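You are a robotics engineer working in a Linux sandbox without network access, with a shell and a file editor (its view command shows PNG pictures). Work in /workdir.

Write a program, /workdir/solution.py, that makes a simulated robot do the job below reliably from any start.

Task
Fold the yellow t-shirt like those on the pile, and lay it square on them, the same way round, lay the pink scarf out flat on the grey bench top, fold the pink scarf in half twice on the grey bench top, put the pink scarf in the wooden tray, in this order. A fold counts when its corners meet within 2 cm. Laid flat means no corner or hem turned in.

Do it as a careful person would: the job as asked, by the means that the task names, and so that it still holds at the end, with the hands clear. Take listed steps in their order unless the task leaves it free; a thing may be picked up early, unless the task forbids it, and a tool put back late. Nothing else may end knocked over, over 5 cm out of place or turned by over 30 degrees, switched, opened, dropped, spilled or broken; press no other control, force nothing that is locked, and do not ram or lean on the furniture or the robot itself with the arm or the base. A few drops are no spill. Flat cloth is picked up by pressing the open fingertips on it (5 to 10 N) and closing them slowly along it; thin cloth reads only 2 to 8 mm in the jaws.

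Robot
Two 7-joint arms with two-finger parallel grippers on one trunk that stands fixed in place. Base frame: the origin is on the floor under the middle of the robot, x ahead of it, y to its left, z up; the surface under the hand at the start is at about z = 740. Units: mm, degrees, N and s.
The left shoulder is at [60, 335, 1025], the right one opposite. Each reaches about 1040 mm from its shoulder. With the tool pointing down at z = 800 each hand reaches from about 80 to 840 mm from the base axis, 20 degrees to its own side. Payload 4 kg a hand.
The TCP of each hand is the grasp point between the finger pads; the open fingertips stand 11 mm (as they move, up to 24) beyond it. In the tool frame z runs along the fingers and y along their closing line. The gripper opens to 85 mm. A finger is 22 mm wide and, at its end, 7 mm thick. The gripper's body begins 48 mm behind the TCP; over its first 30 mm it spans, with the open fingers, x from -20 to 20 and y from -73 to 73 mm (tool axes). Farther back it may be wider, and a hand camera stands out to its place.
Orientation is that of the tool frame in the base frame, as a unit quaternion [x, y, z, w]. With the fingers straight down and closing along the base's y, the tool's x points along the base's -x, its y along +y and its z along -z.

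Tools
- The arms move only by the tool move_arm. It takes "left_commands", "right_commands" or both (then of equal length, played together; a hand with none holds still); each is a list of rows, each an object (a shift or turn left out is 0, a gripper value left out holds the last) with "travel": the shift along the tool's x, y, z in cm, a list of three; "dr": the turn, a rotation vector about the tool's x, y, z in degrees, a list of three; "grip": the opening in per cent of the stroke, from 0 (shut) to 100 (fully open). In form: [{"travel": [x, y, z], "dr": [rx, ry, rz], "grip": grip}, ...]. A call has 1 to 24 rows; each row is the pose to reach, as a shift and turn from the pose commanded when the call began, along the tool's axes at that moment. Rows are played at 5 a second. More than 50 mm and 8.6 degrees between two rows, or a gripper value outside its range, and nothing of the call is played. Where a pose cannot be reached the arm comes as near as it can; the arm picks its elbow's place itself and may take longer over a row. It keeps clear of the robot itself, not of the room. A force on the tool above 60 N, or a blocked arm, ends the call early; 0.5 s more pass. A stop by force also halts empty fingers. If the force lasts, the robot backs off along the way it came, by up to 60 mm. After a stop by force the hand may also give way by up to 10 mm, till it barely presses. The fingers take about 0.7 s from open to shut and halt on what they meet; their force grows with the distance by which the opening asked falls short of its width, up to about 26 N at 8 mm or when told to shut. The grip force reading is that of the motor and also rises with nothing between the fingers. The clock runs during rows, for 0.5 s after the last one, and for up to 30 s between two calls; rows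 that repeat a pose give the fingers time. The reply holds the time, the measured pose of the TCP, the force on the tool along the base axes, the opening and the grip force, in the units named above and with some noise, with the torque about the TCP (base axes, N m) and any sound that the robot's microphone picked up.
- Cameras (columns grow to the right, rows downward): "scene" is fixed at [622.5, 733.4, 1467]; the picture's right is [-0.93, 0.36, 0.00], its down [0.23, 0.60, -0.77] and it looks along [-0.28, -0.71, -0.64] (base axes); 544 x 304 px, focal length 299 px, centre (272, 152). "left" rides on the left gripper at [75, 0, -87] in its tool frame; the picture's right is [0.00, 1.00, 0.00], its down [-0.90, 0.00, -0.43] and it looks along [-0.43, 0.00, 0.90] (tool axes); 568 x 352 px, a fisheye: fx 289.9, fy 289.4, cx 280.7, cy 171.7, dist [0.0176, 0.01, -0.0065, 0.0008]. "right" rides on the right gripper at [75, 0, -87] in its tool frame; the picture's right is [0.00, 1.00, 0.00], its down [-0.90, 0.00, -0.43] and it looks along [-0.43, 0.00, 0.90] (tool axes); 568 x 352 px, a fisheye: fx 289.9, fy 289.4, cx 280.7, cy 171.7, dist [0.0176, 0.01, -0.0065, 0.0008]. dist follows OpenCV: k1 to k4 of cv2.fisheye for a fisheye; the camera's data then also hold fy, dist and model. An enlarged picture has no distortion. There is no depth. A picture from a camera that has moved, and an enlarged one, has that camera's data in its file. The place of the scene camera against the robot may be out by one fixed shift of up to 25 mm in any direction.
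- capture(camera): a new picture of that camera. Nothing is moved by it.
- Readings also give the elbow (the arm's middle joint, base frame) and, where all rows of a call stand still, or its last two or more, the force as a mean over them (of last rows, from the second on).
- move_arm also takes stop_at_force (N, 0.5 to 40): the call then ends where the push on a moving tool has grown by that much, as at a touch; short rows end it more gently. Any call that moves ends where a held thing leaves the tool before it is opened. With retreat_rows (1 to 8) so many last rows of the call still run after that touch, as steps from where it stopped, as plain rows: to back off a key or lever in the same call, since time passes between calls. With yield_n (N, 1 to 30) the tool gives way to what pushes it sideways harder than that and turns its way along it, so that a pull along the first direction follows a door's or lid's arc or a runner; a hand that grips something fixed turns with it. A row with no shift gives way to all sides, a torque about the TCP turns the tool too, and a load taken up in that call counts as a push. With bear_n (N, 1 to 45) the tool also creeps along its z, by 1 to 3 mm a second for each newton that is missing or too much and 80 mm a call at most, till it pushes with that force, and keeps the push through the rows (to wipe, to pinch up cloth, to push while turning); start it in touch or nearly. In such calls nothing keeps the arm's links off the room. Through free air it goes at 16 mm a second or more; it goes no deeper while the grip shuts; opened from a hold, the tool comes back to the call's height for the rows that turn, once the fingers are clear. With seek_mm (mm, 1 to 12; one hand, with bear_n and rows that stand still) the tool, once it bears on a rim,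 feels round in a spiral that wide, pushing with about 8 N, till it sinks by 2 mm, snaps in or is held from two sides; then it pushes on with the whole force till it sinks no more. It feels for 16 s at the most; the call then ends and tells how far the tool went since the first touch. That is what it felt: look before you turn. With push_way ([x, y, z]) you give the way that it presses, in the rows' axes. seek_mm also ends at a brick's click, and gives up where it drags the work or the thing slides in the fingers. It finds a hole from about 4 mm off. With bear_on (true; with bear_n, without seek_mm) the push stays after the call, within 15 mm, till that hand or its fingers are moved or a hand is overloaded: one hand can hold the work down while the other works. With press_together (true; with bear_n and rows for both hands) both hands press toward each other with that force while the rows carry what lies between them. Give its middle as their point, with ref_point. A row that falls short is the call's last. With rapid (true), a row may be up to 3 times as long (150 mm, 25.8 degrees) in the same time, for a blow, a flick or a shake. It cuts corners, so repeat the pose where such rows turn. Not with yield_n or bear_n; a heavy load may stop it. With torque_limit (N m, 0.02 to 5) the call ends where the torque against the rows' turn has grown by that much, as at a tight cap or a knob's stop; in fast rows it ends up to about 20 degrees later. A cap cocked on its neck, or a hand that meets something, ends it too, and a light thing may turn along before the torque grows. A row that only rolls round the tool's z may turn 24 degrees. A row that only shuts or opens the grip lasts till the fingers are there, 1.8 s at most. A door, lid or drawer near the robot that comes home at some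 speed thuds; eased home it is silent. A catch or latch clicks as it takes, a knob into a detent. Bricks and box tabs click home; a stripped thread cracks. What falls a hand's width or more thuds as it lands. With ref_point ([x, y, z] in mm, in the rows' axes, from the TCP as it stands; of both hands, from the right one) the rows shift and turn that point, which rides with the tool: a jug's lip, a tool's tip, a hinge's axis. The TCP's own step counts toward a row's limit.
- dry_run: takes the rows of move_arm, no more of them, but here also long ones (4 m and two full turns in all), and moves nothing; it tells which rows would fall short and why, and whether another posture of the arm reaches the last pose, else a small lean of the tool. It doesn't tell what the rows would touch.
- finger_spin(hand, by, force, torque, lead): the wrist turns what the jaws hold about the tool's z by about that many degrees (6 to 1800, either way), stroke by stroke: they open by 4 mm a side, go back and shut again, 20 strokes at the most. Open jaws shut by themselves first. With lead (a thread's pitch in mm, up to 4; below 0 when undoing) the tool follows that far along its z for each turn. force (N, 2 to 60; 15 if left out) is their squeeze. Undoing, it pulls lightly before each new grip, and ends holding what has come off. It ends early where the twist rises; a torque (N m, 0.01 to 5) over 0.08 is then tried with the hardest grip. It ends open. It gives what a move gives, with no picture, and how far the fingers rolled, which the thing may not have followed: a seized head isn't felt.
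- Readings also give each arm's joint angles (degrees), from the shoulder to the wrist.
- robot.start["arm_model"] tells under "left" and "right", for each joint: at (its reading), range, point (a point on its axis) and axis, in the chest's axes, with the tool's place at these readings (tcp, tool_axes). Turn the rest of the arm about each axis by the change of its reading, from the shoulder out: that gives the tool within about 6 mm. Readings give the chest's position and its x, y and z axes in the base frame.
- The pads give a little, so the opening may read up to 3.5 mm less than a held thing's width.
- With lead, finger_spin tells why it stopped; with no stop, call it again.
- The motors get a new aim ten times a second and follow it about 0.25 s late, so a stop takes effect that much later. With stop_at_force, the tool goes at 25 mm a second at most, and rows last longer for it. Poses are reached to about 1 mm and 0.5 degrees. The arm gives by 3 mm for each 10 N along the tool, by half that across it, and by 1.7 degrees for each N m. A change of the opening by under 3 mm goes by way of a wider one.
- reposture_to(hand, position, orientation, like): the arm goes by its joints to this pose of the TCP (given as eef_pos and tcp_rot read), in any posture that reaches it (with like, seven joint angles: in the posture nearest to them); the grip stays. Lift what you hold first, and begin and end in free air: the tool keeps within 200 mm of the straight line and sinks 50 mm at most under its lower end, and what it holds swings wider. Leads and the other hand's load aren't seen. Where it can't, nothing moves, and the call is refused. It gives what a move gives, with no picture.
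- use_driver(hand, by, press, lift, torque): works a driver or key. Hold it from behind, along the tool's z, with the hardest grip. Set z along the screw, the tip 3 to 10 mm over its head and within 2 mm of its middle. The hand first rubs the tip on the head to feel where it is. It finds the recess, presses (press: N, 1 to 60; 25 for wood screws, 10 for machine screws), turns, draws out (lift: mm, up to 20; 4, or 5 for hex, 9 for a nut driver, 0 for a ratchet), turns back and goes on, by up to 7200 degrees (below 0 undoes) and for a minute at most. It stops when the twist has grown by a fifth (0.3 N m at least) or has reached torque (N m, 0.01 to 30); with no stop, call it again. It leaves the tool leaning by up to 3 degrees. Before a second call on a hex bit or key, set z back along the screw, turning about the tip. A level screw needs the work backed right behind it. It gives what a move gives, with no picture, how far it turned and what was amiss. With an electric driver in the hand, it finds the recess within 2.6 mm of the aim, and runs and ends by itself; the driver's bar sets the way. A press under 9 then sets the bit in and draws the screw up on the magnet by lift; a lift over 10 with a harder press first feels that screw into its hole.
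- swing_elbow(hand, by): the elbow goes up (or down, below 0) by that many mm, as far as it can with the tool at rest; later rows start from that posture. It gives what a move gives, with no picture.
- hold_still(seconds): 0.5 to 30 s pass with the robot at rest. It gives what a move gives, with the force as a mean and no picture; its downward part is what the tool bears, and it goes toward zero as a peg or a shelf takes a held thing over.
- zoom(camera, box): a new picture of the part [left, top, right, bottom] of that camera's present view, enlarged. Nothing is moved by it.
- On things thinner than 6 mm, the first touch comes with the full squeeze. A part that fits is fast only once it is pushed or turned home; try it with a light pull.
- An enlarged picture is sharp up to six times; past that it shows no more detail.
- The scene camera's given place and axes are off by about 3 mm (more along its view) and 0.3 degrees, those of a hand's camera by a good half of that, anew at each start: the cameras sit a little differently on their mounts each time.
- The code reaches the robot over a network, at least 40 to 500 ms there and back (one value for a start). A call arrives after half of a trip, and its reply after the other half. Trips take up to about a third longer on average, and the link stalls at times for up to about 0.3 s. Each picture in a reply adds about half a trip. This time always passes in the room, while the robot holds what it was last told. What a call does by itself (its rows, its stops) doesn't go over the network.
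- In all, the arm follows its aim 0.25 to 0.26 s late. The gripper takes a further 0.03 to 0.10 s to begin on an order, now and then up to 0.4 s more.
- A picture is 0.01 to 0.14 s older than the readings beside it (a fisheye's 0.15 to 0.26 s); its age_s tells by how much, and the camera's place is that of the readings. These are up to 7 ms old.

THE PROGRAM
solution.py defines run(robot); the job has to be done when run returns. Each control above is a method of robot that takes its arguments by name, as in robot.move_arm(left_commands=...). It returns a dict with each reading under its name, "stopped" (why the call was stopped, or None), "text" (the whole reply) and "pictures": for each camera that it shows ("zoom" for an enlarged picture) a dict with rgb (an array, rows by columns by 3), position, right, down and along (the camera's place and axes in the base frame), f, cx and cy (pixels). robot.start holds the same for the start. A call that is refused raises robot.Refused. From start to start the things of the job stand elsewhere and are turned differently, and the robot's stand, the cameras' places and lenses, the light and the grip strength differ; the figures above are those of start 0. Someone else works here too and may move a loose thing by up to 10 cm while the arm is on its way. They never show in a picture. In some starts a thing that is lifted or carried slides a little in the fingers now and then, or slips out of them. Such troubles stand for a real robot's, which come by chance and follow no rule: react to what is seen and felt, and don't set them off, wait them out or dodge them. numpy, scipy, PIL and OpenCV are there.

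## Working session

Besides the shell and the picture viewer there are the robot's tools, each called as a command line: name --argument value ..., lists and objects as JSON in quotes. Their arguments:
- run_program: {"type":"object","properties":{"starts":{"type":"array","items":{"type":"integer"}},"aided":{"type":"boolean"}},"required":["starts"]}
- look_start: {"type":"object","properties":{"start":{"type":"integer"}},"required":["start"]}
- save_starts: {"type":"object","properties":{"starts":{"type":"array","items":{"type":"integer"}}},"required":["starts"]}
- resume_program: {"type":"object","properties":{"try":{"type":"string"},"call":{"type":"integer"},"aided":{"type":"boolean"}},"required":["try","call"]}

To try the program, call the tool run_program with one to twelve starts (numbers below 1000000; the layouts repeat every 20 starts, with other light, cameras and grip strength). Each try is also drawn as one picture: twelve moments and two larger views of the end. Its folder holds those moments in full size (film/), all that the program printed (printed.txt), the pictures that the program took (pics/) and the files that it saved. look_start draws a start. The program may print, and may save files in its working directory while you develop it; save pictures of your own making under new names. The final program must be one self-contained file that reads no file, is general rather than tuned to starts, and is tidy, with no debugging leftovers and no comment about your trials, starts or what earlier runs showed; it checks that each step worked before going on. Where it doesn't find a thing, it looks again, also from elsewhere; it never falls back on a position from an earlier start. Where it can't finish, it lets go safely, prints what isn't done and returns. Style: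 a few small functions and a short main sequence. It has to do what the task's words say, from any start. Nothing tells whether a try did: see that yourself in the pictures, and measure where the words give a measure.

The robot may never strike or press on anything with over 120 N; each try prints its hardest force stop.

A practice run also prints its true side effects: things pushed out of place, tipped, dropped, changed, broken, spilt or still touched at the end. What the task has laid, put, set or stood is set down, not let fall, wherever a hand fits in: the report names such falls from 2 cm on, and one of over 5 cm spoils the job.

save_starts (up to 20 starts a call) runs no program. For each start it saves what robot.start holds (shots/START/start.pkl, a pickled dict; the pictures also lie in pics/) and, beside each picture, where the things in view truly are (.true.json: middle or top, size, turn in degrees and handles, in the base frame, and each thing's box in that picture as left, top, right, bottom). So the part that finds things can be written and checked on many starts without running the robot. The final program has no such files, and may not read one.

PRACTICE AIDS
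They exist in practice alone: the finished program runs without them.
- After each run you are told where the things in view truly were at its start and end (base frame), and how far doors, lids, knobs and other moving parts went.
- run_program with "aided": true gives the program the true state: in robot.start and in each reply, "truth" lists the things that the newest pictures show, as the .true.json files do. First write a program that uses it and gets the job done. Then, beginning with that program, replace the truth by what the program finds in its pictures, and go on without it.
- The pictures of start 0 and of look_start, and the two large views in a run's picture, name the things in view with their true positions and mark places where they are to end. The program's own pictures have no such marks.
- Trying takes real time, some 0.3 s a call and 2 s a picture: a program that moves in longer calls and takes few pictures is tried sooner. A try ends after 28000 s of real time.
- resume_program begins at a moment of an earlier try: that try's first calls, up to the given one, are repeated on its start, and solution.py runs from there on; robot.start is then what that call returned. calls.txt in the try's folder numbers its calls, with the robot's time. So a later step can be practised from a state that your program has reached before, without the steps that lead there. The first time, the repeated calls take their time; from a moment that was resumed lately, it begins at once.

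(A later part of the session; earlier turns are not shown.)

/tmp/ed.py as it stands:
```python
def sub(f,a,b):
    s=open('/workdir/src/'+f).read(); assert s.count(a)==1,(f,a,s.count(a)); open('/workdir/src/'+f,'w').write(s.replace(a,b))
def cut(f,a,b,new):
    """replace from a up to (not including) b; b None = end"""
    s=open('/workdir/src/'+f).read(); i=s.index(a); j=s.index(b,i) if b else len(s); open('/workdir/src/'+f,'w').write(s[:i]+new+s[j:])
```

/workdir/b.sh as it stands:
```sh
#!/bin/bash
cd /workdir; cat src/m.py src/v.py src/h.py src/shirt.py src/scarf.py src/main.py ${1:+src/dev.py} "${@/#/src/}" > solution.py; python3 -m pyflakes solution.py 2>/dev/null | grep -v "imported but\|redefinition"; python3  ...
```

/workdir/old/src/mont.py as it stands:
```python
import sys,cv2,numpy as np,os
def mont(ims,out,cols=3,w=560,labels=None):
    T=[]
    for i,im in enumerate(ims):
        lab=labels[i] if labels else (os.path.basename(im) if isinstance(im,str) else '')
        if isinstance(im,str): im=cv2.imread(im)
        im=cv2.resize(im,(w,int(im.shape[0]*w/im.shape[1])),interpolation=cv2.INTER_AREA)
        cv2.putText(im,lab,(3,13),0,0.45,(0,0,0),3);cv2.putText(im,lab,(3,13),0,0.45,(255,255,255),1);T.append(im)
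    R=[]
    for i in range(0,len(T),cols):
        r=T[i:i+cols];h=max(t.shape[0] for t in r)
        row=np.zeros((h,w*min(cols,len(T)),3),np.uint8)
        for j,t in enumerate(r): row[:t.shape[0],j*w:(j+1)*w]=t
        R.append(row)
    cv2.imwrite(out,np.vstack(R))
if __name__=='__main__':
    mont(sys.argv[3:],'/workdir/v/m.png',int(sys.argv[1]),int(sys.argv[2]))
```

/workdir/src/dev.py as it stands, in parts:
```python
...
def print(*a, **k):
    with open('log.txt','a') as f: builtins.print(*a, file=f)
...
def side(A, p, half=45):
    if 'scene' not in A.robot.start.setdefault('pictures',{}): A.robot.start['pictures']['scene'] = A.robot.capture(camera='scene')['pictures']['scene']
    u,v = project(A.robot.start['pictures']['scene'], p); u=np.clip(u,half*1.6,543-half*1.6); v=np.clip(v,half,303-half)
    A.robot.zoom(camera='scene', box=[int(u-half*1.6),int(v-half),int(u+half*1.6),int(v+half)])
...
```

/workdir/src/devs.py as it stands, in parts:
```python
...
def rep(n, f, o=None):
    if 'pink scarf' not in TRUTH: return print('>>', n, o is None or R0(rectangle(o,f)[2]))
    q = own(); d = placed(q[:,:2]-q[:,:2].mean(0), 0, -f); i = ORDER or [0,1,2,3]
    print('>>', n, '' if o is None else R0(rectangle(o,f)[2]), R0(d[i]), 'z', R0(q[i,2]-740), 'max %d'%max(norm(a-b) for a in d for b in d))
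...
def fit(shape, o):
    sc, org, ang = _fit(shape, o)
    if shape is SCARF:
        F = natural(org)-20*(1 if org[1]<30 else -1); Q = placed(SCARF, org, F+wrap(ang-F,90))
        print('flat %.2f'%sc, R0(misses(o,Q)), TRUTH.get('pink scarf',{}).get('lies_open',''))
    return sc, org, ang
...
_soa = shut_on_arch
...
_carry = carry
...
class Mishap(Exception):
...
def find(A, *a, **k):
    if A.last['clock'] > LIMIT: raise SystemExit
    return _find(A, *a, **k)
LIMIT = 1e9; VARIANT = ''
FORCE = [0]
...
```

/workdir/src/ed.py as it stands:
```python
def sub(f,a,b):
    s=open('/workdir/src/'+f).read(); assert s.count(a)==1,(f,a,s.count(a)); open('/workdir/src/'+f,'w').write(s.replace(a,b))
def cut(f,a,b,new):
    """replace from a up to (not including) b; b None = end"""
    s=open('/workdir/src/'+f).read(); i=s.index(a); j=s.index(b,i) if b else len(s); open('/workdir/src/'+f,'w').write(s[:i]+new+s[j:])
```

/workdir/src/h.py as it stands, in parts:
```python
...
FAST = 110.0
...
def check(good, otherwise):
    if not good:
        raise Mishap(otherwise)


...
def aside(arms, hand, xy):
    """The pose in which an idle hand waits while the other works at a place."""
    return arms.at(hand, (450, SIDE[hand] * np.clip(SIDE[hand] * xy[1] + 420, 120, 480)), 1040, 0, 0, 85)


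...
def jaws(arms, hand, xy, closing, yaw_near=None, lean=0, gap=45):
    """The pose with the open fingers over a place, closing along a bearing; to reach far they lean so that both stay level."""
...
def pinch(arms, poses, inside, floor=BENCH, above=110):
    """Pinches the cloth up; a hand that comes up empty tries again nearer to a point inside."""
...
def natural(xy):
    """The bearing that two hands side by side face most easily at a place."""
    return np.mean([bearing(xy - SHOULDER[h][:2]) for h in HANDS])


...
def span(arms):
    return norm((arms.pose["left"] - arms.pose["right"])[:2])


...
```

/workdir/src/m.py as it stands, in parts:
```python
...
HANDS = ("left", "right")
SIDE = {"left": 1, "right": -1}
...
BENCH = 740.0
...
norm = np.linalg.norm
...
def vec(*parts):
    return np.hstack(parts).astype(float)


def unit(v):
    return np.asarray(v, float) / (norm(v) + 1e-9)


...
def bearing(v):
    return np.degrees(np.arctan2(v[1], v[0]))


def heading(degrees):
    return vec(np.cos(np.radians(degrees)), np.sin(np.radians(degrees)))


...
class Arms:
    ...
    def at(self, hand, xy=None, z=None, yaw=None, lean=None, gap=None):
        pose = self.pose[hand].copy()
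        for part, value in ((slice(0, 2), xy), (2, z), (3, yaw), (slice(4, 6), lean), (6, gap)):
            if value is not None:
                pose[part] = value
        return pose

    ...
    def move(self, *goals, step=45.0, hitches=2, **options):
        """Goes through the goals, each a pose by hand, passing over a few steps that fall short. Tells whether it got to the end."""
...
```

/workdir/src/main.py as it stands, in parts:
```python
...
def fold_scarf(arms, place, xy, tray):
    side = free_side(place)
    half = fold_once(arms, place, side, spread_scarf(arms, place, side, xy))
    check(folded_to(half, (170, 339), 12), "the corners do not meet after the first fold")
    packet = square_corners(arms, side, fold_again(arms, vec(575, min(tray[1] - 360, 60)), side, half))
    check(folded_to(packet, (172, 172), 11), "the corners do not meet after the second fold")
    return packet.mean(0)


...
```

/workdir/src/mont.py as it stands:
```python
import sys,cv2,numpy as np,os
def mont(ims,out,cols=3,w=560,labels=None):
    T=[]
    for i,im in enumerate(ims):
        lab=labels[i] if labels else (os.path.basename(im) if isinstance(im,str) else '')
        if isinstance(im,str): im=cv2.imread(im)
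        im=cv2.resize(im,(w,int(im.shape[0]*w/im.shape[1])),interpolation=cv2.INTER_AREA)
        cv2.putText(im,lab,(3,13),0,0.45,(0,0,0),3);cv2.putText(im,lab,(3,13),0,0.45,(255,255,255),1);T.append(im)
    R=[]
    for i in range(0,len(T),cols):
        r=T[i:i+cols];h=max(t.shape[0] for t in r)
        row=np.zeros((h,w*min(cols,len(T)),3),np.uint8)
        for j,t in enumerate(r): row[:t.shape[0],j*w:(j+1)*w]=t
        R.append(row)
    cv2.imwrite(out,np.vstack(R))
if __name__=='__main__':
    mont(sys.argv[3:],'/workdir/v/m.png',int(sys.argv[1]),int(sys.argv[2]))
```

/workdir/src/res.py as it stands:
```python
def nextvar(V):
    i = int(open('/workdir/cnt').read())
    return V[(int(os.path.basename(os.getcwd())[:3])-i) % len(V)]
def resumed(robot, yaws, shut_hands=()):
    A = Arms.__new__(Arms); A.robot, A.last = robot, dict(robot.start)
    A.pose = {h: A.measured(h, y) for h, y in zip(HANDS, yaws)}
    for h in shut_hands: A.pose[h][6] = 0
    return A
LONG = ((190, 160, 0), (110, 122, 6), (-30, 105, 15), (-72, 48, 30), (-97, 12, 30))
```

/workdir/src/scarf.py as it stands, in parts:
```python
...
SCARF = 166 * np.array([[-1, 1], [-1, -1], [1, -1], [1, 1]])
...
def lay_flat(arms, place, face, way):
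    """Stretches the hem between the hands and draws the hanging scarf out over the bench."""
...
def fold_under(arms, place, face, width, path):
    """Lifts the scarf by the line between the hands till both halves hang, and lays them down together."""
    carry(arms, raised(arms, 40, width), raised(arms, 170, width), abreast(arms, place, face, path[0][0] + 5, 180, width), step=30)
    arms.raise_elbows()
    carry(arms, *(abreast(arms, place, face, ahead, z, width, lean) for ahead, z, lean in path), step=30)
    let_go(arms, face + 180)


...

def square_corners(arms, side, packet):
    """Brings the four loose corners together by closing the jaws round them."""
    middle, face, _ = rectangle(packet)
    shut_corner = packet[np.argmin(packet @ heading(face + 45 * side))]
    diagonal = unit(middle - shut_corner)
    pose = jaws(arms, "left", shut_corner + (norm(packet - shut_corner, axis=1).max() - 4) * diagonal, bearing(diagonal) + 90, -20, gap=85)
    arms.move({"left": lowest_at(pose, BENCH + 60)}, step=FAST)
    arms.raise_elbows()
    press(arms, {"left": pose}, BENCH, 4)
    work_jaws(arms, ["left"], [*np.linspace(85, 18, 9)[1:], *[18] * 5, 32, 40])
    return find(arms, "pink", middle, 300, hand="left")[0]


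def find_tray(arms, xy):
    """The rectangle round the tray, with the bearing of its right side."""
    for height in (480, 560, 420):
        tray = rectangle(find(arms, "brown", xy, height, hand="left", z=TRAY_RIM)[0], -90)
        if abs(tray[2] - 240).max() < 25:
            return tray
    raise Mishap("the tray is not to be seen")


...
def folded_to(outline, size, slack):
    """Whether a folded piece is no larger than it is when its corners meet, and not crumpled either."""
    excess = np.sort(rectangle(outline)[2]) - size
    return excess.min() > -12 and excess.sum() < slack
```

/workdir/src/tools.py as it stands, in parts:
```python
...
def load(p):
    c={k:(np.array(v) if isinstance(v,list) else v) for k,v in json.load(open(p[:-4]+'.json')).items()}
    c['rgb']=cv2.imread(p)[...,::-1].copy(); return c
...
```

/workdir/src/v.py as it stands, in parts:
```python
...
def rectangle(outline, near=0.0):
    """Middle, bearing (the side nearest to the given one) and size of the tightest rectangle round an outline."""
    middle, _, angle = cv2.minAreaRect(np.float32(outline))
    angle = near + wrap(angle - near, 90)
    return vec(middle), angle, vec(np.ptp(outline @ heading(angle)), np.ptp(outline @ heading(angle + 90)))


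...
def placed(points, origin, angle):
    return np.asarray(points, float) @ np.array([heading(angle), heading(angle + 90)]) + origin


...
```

resume_program --try "041_start147" --call 44 --aided true

```text
start 147: the program ran to its end; ended at 121 s after 13 calls; force stops 0; side effects: none; picture: runs/048_start147/film.png
truly, at the start (base frame, mm): yellow t-shirt middle [622.0, -576.0, 774.0], its own corners (two of the hem, then the upper outer ends) [[559.0, -574.0, 742.0], [615.0, -574.0, 741.0], [656.0, -672.0, 741.0], [568.0, -494.0, 741.0]], the middle of its top edge [706.0, -592.0, 745.0], 20% lying open; pink scarf middle [643.0, 284.0, 757.0], its own corners [[676.0, 250.0, 741.0], [706.0, 364.0, 741.0], [545.0, 371.0, 741.0], [535.0, 169.0, 741.0]], 37% lying open; grey bench top top [598.0, -160.0, 740.0], turned 90.0 degrees; wooden tray top [363.0, 240.0, 746.0], turned -90.0 degrees; wooden tray middle [363.0, 240.0, 754.0], turned -90.0 degrees; folded teal t-shirt middle [374.0, -578.0, 771.0], turned -79.0 degrees; folded green t-shirt middle [385.0, -566.0, 750.0], turned -82.0 degrees
truly, at the end (base frame, mm): yellow t-shirt middle [622.0, -576.0, 774.0], its own corners (two of the hem, then the upper outer ends) [[559.0, -574.0, 742.0], [615.0, -574.0, 741.0], [656.0, -672.0, 741.0], [568.0, -494.0, 741.0]], the middle of its top edge [706.0, -592.0, 745.0], 20% lying open; pink scarf middle [525.0, -102.0, 743.0], its own corners [[601.0, -12.0, 741.0], [586.0, -9.0, 745.0], [575.0, -14.0, 741.0], [578.0, -9.0, 741.0]], 27% lying open; grey bench top top [598.0, -160.0, 740.0], turned 90.0 degrees; wooden tray top [363.0, 240.0, 746.0], turned -90.0 degrees; folded teal t-shirt middle [374.0, -578.0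, 771.0], turned -79.0 degrees; folded green t-shirt middle [385.0, -566.0, 750.0], turned -82.0 degrees
```

```bash
cd /workdir; for r in 046 047 048; do grep -h -v "pic\|truth\|let_go" runs/${r}_*/log.txt | cut -c1-170; done; python3 src/mont.py 5 312 runs/04[678]_*/pics/*zoom.png
```

```text
Wed Dec 23 03:54:07 2026 variant (7, 30, 8)
work_jaws_shut 39/104.9 | l [551, -97, 749, 59, 0, 0] e2 F[0, 1, 0] w8.4 el66 q-85 | r [480, -218, 759, -121, 0, 0] e0 F[0, 0, 0] w3.0 el45 q-121
>> shut  [[135,-6],[126,-2],[-124,5],[-138,3]] z [1,1,6,9] max 272
work_jaws_shut 50/106.8 | l [546, -96, 749, 59, 0, 0] e3 F[0, -1, 2] w2.7 el66 q-85 | r [481, -217, 759, -121, 0, 0] e0 F[0, 1, 0] w3.0 el45 q-121
>> shut  [[128,-17],[112,-11],[-114,15],[-127,13]] z [1,1,5,9] max 257
carry     79/111.1 | l [769, -50, 919, 87, 19, -11] e2 F[0, -2, -1] w2.7 el41 q-106 | r [771, -188, 922, -93, 8, 1] e2 F[-1, 2, 1] w3.0 el16 q-101
>> hung  [[4,-10],[22,-4],[-15,8],[-11,6]] z [32,66,70,54] max 38
carry     104/115.1 | l [475, -52, 753, 87, 30, 0] e3 F[1, 0, 2] w2.7 el146 q-120 | r [477, -190, 752, -93, 30, -1] e1 F[0, 0, -1] w3.0 el64 q-115
>> fold2 [190,181] [[23,-6],[1,-3],[-24,6],[-1,4]] z [1,3,1,1] max 48
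Wed Dec 23 03:55:46 2026
Wed Dec 23 03:56:24 2026 variant (7, 20, 8)
work_jaws_shut 58/109.8 | l [551, -98, 749, 59, 0, 0] e2 F[0, 1, 0] w12.8 el66 q-85 | r [480, -218, 759, -121, 0, 0] e0 F[0, 0, 0] w3.0 el45 q-121
>> shut  [[137,-5],[130,-1],[-129,3],[-138,3]] z [1,1,6,9] max 274
work_jaws_shut 69/111.7 | l [547, -95, 748, 59, 0, 0] e2 F[1, 0, 0] w12.8 el68 q-85 | r [481, -218, 759, -121, 0, 0] e0 F[1, -1, -1] w3.0 el45 q-121
>> shut  [[139,-10],[127,-4],[-129,6],[-137,7]] z [1,1,6,9] max 276
work_jaws_shut 81/113.7 | l [555, -100, 749, 59, 0, 0] e2 F[0, 0, 0] w8.4 el62 q-86 | r [481, -218, 759, -121, 0, 0] e0 F[-1, 0, 0] w3.0 el45 q-121
>> shut  [[135,-4],[125,1],[-122,4],[-137,-1]] z [1,1,4,9] max 271
carry     107/117.8 | l [769, -52, 920, 91, 19, -10] e2 F[0, 0, 1] w8.4 el45 q-110 | r [772, -188, 919, -89, 8, 1] e3 F[1, 0, 0] w3.0 el12 q-97
>> hung  [[-3,-27],[10,12],[1,36],[-8,-22]] z [1,44,61,1] max 63
carry     131/121.9 | l [477, -50, 752, 91, 30, 0] e1 F[1, 1, -1] w8.4 el144 q-124 | r [479, -188, 751, -89, 30, 0] e2 F[0, 0, -1] w3.0 el70 q-114
>> fold2 [238,198] [[38,-40],[-17,23],[-52,47],[30,-31]] z [1,1,1,1] max 125
Wed Dec 23 03:58:33 2026
Wed Dec 23 03:59:13 2026 variant (5, 24, 6)
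work_jaws_shut 36/105.5 | l [550, -97, 747, 59, 0, 0] e2 F[0, 1, 0] w10.4 el67 q-85 | r [481, -218, 759, -121, 0, 0] e0 F[0, 0, 0] w3.0 el45 q-121
>> shut  [[127,-2],[120,0],[-126,-3],[-121,5]] z [1,1,5,9] max 252
work_jaws_shut 47/107.4 | l [547, -95, 747, 59, 0, 0] e2 F[0, 0, 1] w3.1 el66 q-85 | r [481, -218, 759, -121, 0, 0] e0 F[-1, 0, 1] w3.0 el45 q-121
>> shut  [[120,-2],[108,2],[-116,-4],[-112,4]] z [1,1,5,9] max 236
carry     74/111.6 | l [769, -50, 918, 87, 19, -11] e2 F[0, -1, -1] w3.1 el41 q-106 | r [772, -189, 921, -93, 8, 1] e2 F[-1, 1, 0] w3.0 el15 q-101
>> hung  [[2,-5],[21,3],[-19,-1],[-5,3]] z [45,70,62,69] max 40
carry     102/115.5 | l [475, -51, 754, 87, 30, 0] e3 F[0, 0, 3] w3.1 el147 q-120 | r [479, -189, 754, -93, 30, 0] e3 F[1, -1, 5] w2.7 el65 q-116
>> fold2 [179,171] [[16,-1],[1,2],[-10,-3],[-7,2]] z [1,5,1,1] max 26
Wed Dec 23 04:00:52 2026
```

```bash
cd /workdir
for d in runs/04[12]_start*; do echo -n "${d##*start}: "; awk '/^flat/{f=1} f&&/^(shut|pinch)/{print; exit}' $d/log.txt | sed -E 's/.*l \[([-0-9]+), ([-0-9]+).*r \[([-0-9]+), ([-0-9]+).*/\1,\2 \3,\4;/' | tr '\n' ' '; done; python3 - <<'E'
import pickle
s=pickle.load(open('/workdir/shots/0/start.pkl','rb'))
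m=s['arm_model']['right']; print(m if not isinstance(m,dict) else {k:(v if k!='joints' else [j['range'] for j in v]) for k,v in m.items()})
E
```

```text
144: 504,224 544,-2; 145: 501,216 541,-4; 146: 508,214 545,-9; 147: 507,222 543,3; 148: 502,345 538,122; 149: 503,220 540,-4; 150: 506,220 541,-3; 151: 503,219 544,-1; 152: 506,215 545,-11; 153: 504,225 542,-2; 155: 503,218 541,-2; 162: 505,121 543,-104; 167: 504,223 542,-5; 168: 506,348 542,121; 171: 503,222 544,-4; 172: 504,225 546,-4; 173: 505,221 545,-4; 174: 504,219 545,-5; 175: 492,239 541,-21; 176: 500,319 544,89; 177: 502,219 543,-7; 178: 501,224 545,-4; 179: 502,324 542,98; 182: 503,125 543,-103; {'at': [-10.79, 16.69, -45.58, 84.91, 11.92, 83.36, 145.04], 'range': [[-175.0, 175.0], [-126.0, 126.0], [-175.0, 175.0], [2.0, 145.0], [-175.0, 175.0], [-117.0, 117.0], [-175.0, 175.0]], 'point': [[60.0, -330.0, -128.4], [59.0, -335.3, 0.0], [117.2, -352.9, 201.5], [173.1, -359.0, 404.3], [339.3, -235.1, 381.6], [425.5, -174.7, 369.4], [425.4, -174.5, 202.0]], 'axis': [[0.0, 0.0, 1.0], [0.1871, 0.9823, 0.0], [-0.2822, 0.0538, -0.9579], [-0.5411, 0.8156, 0.2052], [-0.8141, -0.5691, 0.1152], [-0.573, 0.8196, 0.0], [-0.0003, -0.0002, 1.0]], 'slides': [False, False, False, False, False, False, False], 'tcp': [425.4, -174.5, 59.9], 'tool_axes': [[-1.0, 0.0001, -0.0003], [0.0001, 1.0, 0.0002], [0.0003, 0.0002, -1.0]]}
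```

```bash
cd /workdir && cat > /tmp/p.py <<'E'
exec(open('src/ed.py').read())
f='scarf.py'
sub(f,'''def square_corners(arms, side, packet):
    """Brings the four loose corners together by closing the jaws round them."""
    middle, face, _ = rectangle(packet)
    shut_corner = packet[np.argmin(packet @ heading(face + 45 * side))]
    diagonal = unit(middle - shut_corner)
    pose = jaws(arms, "left", shut_corner + (norm(packet - shut_corner, axis=1).max() - 4) * diagonal, bearing(diagonal) + 90, -20, gap=85)
''','''def shut_corner(packet, side):
    """The corner of the twice folded scarf where its creases meet."""
    return packet[np.argmin(packet @ heading(rectangle(packet)[1] + 45 * side))]


def square_corners(arms, side, packet):
    """Brings the four loose corners together by closing the jaws round them."""
    middle, corner = rectangle(packet)[0], shut_corner(packet, side)
    diagonal = unit(middle - corner)
    pose = jaws(arms, "left", corner + (norm(packet - corner, axis=1).max() - 4) * diagonal, bearing(diagonal) + 90, -20, gap=85)
''')
sub(f,'''def find_tray(''','''def unfold(arms, place, side, packet):
    """Opens the twice folded scarf like a book, by the corners of its two upper layers, and lays it out."""
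    middle, face, _ = rectangle(packet)
    lower, upper = HANDS[::side]
    grip, over, across = placed(np.array([[145, 132], [85, 85], [35, 25]]) * [1, side], shut_corner(packet, side), face)
    arms.move({lower: aside(arms, lower, middle)}, step=FAST)
    pinch(arms, {upper: jaws(arms, upper, grip, face + 90, face, gap=36)}, middle)
    carry(arms, {upper: arms.at(upper, over, BENCH + 80, face + 50 * side)}, {upper: arms.at(upper, across, BENCH + 35, face + 125 * side)})
    pinch(arms, {lower: jaws(arms, lower, grip, face + 90, face, gap=36)}, middle)
    carry(arms, {h: arms.at(h, z=BENCH + 200) for h in HANDS},
          {h: arms.at(h, place + [0, 115 * SIDE[h]], BENCH + 350, 180 * side * (h == upper)) for h in HANDS})
    lay_flat(arms, place, natural(place) - 20 * side, 1)


def find_tray(''')
sub('main.py','''    check(folded_to(packet, (172, 172), 11), "the corners do not meet after the second fold")
''','''    if not folded_to(packet, (172, 172), 11):
        unfold(arms, place, side, packet)
        raise Mishap("the corners do not meet after the second fold")
''')
E
python3 /tmp/p.py; cat > src/e35.py <<'E'
def _run(robot):
    A = resumed(robot, (59,-121), ['right']); h='left'; p = A.pose[h].copy(); p[4:6]=0
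    _soa(A, h, vec(p[:6],70))
    fold_under(A, vec(575,-120), 0, span(A)-2, LONG)
    o = find(A,'pink',vec(575,-120),300,hand='left')[0]; rep('fold2', 0, o)
    global carry
    def carry(A, *g, **k):
        _carry(A, *g, **k); side(A, (A.pose['right'][:3]+[550,-100,740])/2, 60)
    unfold(A, vec(552,-162), 1, o)
    fit(SCARF, find(A,'pink',vec(552,-162),460)[0])
E
./b.sh devs.py res.py e35.py
```

```text
(no output)
```

resume_program --try "041_start147" --call 44 --aided true

```text
start 147: the program ran to its end; ended at 168 s after 33 calls; force stops 0; side effects: none; picture: runs/049_start147/film.png
truly, at the start (base frame, mm): yellow t-shirt middle [622.0, -576.0, 774.0], its own corners (two of the hem, then the upper outer ends) [[559.0, -574.0, 742.0], [615.0, -574.0, 741.0], [656.0, -672.0, 741.0], [568.0, -494.0, 741.0]], the middle of its top edge [706.0, -592.0, 745.0], 20% lying open; pink scarf middle [643.0, 284.0, 757.0], its own corners [[676.0, 250.0, 741.0], [706.0, 364.0, 741.0], [545.0, 371.0, 741.0], [535.0, 169.0, 741.0]], 37% lying open; grey bench top top [598.0, -160.0, 740.0], turned 90.0 degrees; wooden tray top [363.0, 240.0, 746.0], turned -90.0 degrees; wooden tray middle [363.0, 240.0, 754.0], turned -90.0 degrees; folded teal t-shirt middle [374.0, -578.0, 771.0], turned -79.0 degrees; folded green t-shirt middle [385.0, -566.0, 750.0], turned -82.0 degrees
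truly, at the end (base frame, mm): yellow t-shirt middle [622.0, -576.0, 774.0], its own corners (two of the hem, then the upper outer ends) [[559.0, -574.0, 742.0], [615.0, -574.0, 741.0], [656.0, -672.0, 741.0], [568.0, -494.0, 741.0]], the middle of its top edge [706.0, -592.0, 745.0], 20% lying open; pink scarf middle [526.0, -122.0, 743.0], its own corners [[546.0, 29.0, 742.0], [329.0, -182.0, 741.0], [613.0, -331.0, 744.0], [719.0, -21.0, 741.0]], 79% lying open; grey bench top top [598.0, -160.0, 740.0], turned 90.0 degrees; wooden tray top [363.0, 240.0, 746.0], turned -90.0 degrees; wooden tray middle [363.0, 240.0, 754.0], turned -90.0 degrees
```

```bash
cd /workdir; for r in 049; do grep -h -v "pic" runs/${r}_*/log.txt | cut -c1-170; done; python3 src/mont.py 3 500 runs/049_*/pics/*zoom.png
```

```text
Wed Dec 23 04:02:49 2026 variant 
carry     51/107.5 | l [771, -50, 921, 89, 19, -11] e2 F[0, -1, 0] w2.7 el38 q-108 | r [771, -190, 915, -91, 8, 1] e5 F[1, 1, 0] w3.0 el14 q-99
carry     78/111.3 | l [477, -52, 754, 89, 30, 0] e2 F[0, 0, 4] w2.7 el146 q-122 | r [479, -190, 751, -91, 30, 0] e1 F[0, 0, -1] w2.5 el65 q-114
let_go    88/113.0 | l [449, -52, 833, 89, 30, 0] e2 F[-1, 0, 1] w30.0 el162 q-124 | r [450, -188, 831, -91, 30, 0] e2 F[0, 0, 0] w30.0 el76 q-106
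   truth yell {own_corners: [[559, -574, 742], [615, -574, 741], [656, -672, 741], [568, -494, 741]], neck: [706, -592, 745], lies_open: 0.2, top_z: 858.0}
   truth pink {own_corners: [[632, -34, 741], [609, -22, 741], [588, -20, 741], [594, -15, 741]], lies_open: 0.28, top_z: 759.0}
   truth teal {centre: [374, -578, 771], yaw: -79.0}
   truth gree {centre: [385, -566, 750], yaw: -82.0}
>> fold2 [189,177] [[26,-11],[3,1],[-18,3],[-12,8]] z [1,1,1,1] max 46
shut      118/128.9 | r [598, -49, 743, 6, 0, 0] e3 F[0, 0, 4] w1.7 el-30 q-28
pinch     124/130.1 | r [595, -51, 798, 6, 0, 0] e3 F[0, 0, -1] w1.7 el-36 q-28
carry     140/133.7 | r [500, -168, 774, 131, 0, -1] e3 F[0, -1, 1] w1.7 el-138 q75
   truth pink {own_corners: [[628, -23, 741], [500, -167, 760], [588, -17, 741], [592, -13, 741]], lies_open: 0.24, top_z: 792.0}
   truth wood {centre: [363, 240, 754], yaw: -90.0}
shut      185/146.9 | l [594, -52, 743, 6, 0, 0] e3 F[-1, -1, 2] w2.1 el-12 q-43
pinch     191/148.1 | l [593, -52, 801, 6, 0, 0] e4 F[-1, 0, 0] w2.1 el-10 q-43
carry     206/150.7 | l [551, -47, 1090, 0, 4, -3] e1 F[1, -1, -1] w2.1 el-9 q-38 | r [553, -275, 1087, 180, 0, 0] e4 F[0, 0, -1] w1.7 el-128 q149
   truth pink {own_corners: [[583, -43, 1105], [552, -283, 1067], [534, -324, 836], [517, -29, 811]], lies_open: 0.15, top_z: 1118.0}
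carry     213/152.5 | l [666, -98, 1090, -33, 19, -14] e1 F[-1, 0, 0] w2.1 el-15 q-4 | r [541, -290, 1089, 147, 0, 0] e2 F[1, -1, 0] w1.7 el-111 q121
   truth pink {own_corners: [[688, -109, 1115], [533, -296, 1071], [509, -322, 834], [672, -77, 804]], lies_open: 0.14, top_z: 1123.0}
stretch   224/154.6 | l [676, -79, 1091, -33, 20, -14] e0 F[-1, -1, 1] w2.1 el-16 q-2 | r [528, -308, 1090, 147, 0, 0] e0 F[1, 1, 0] w1.7 el-114 q123
carry     240/159.0 | l [501, 36, 759, -33, 0, 0] e4 F[0, -1, -1] w2.1 el-26 q-7 | r [357, -195, 763, 147, 0, 0] e4 F[1, 0, 1] w1.7 el-134 q73
   truth pink {own_corners: [[529, 19, 772], [357, -198, 743], [609, -338, 744], [729, -32, 741]], lies_open: 0.78, top_z: 786.0}
   truth pink {own_corners: [[546, 29, 742], [329, -182, 741], [613, -331, 744], [719, -21, 741]], lies_open: 0.79, top_z: 765.0}
fit 0.56 [511,-121] 160
flat 0.56 [77,50,4,6] 0.79
Wed Dec 23 04:07:03 2026
```

View /workdir/v/m.png

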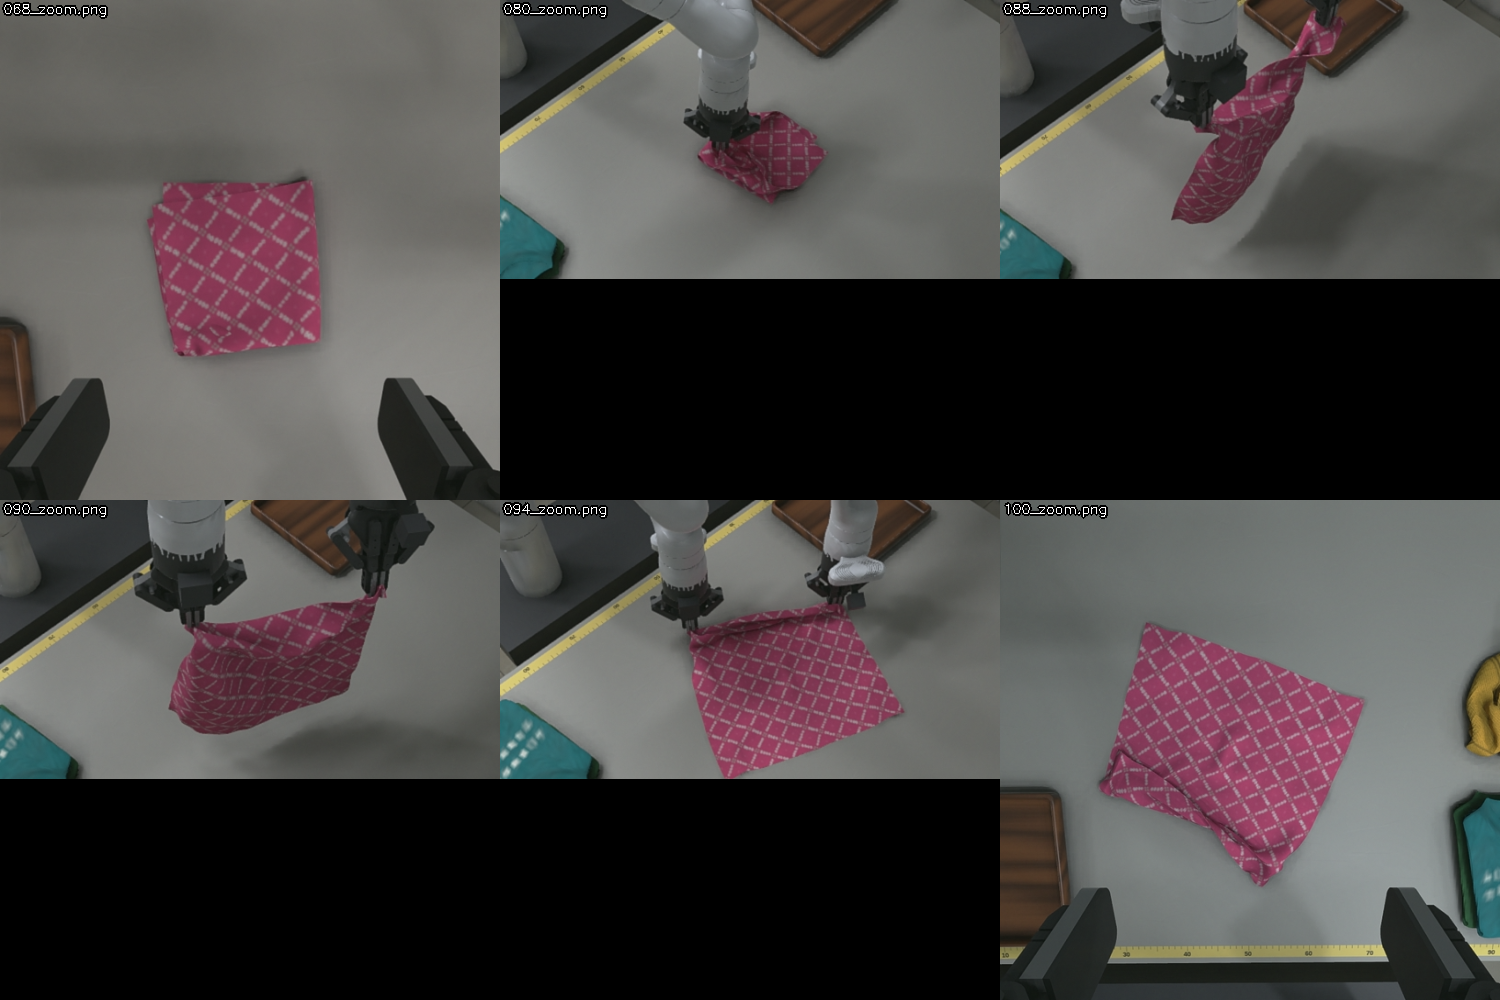

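```bash
cd /workdir
cat > src/e36.py <<'E'
def shirt_to_pile(*a): pass
def scarf_to_tray(*a): pass
TRIES = 2; LIMIT = 480
_ft = folded_to; ONCE = []
def folded_to(o, size, slack):
    if size[1] > 200: FORCE[:] = [0]; return _ft(o, size, slack)
    ONCE.append(0); return len(ONCE) > 1
E
./b.sh devs.py e36.py
```

```text
(no output)
```

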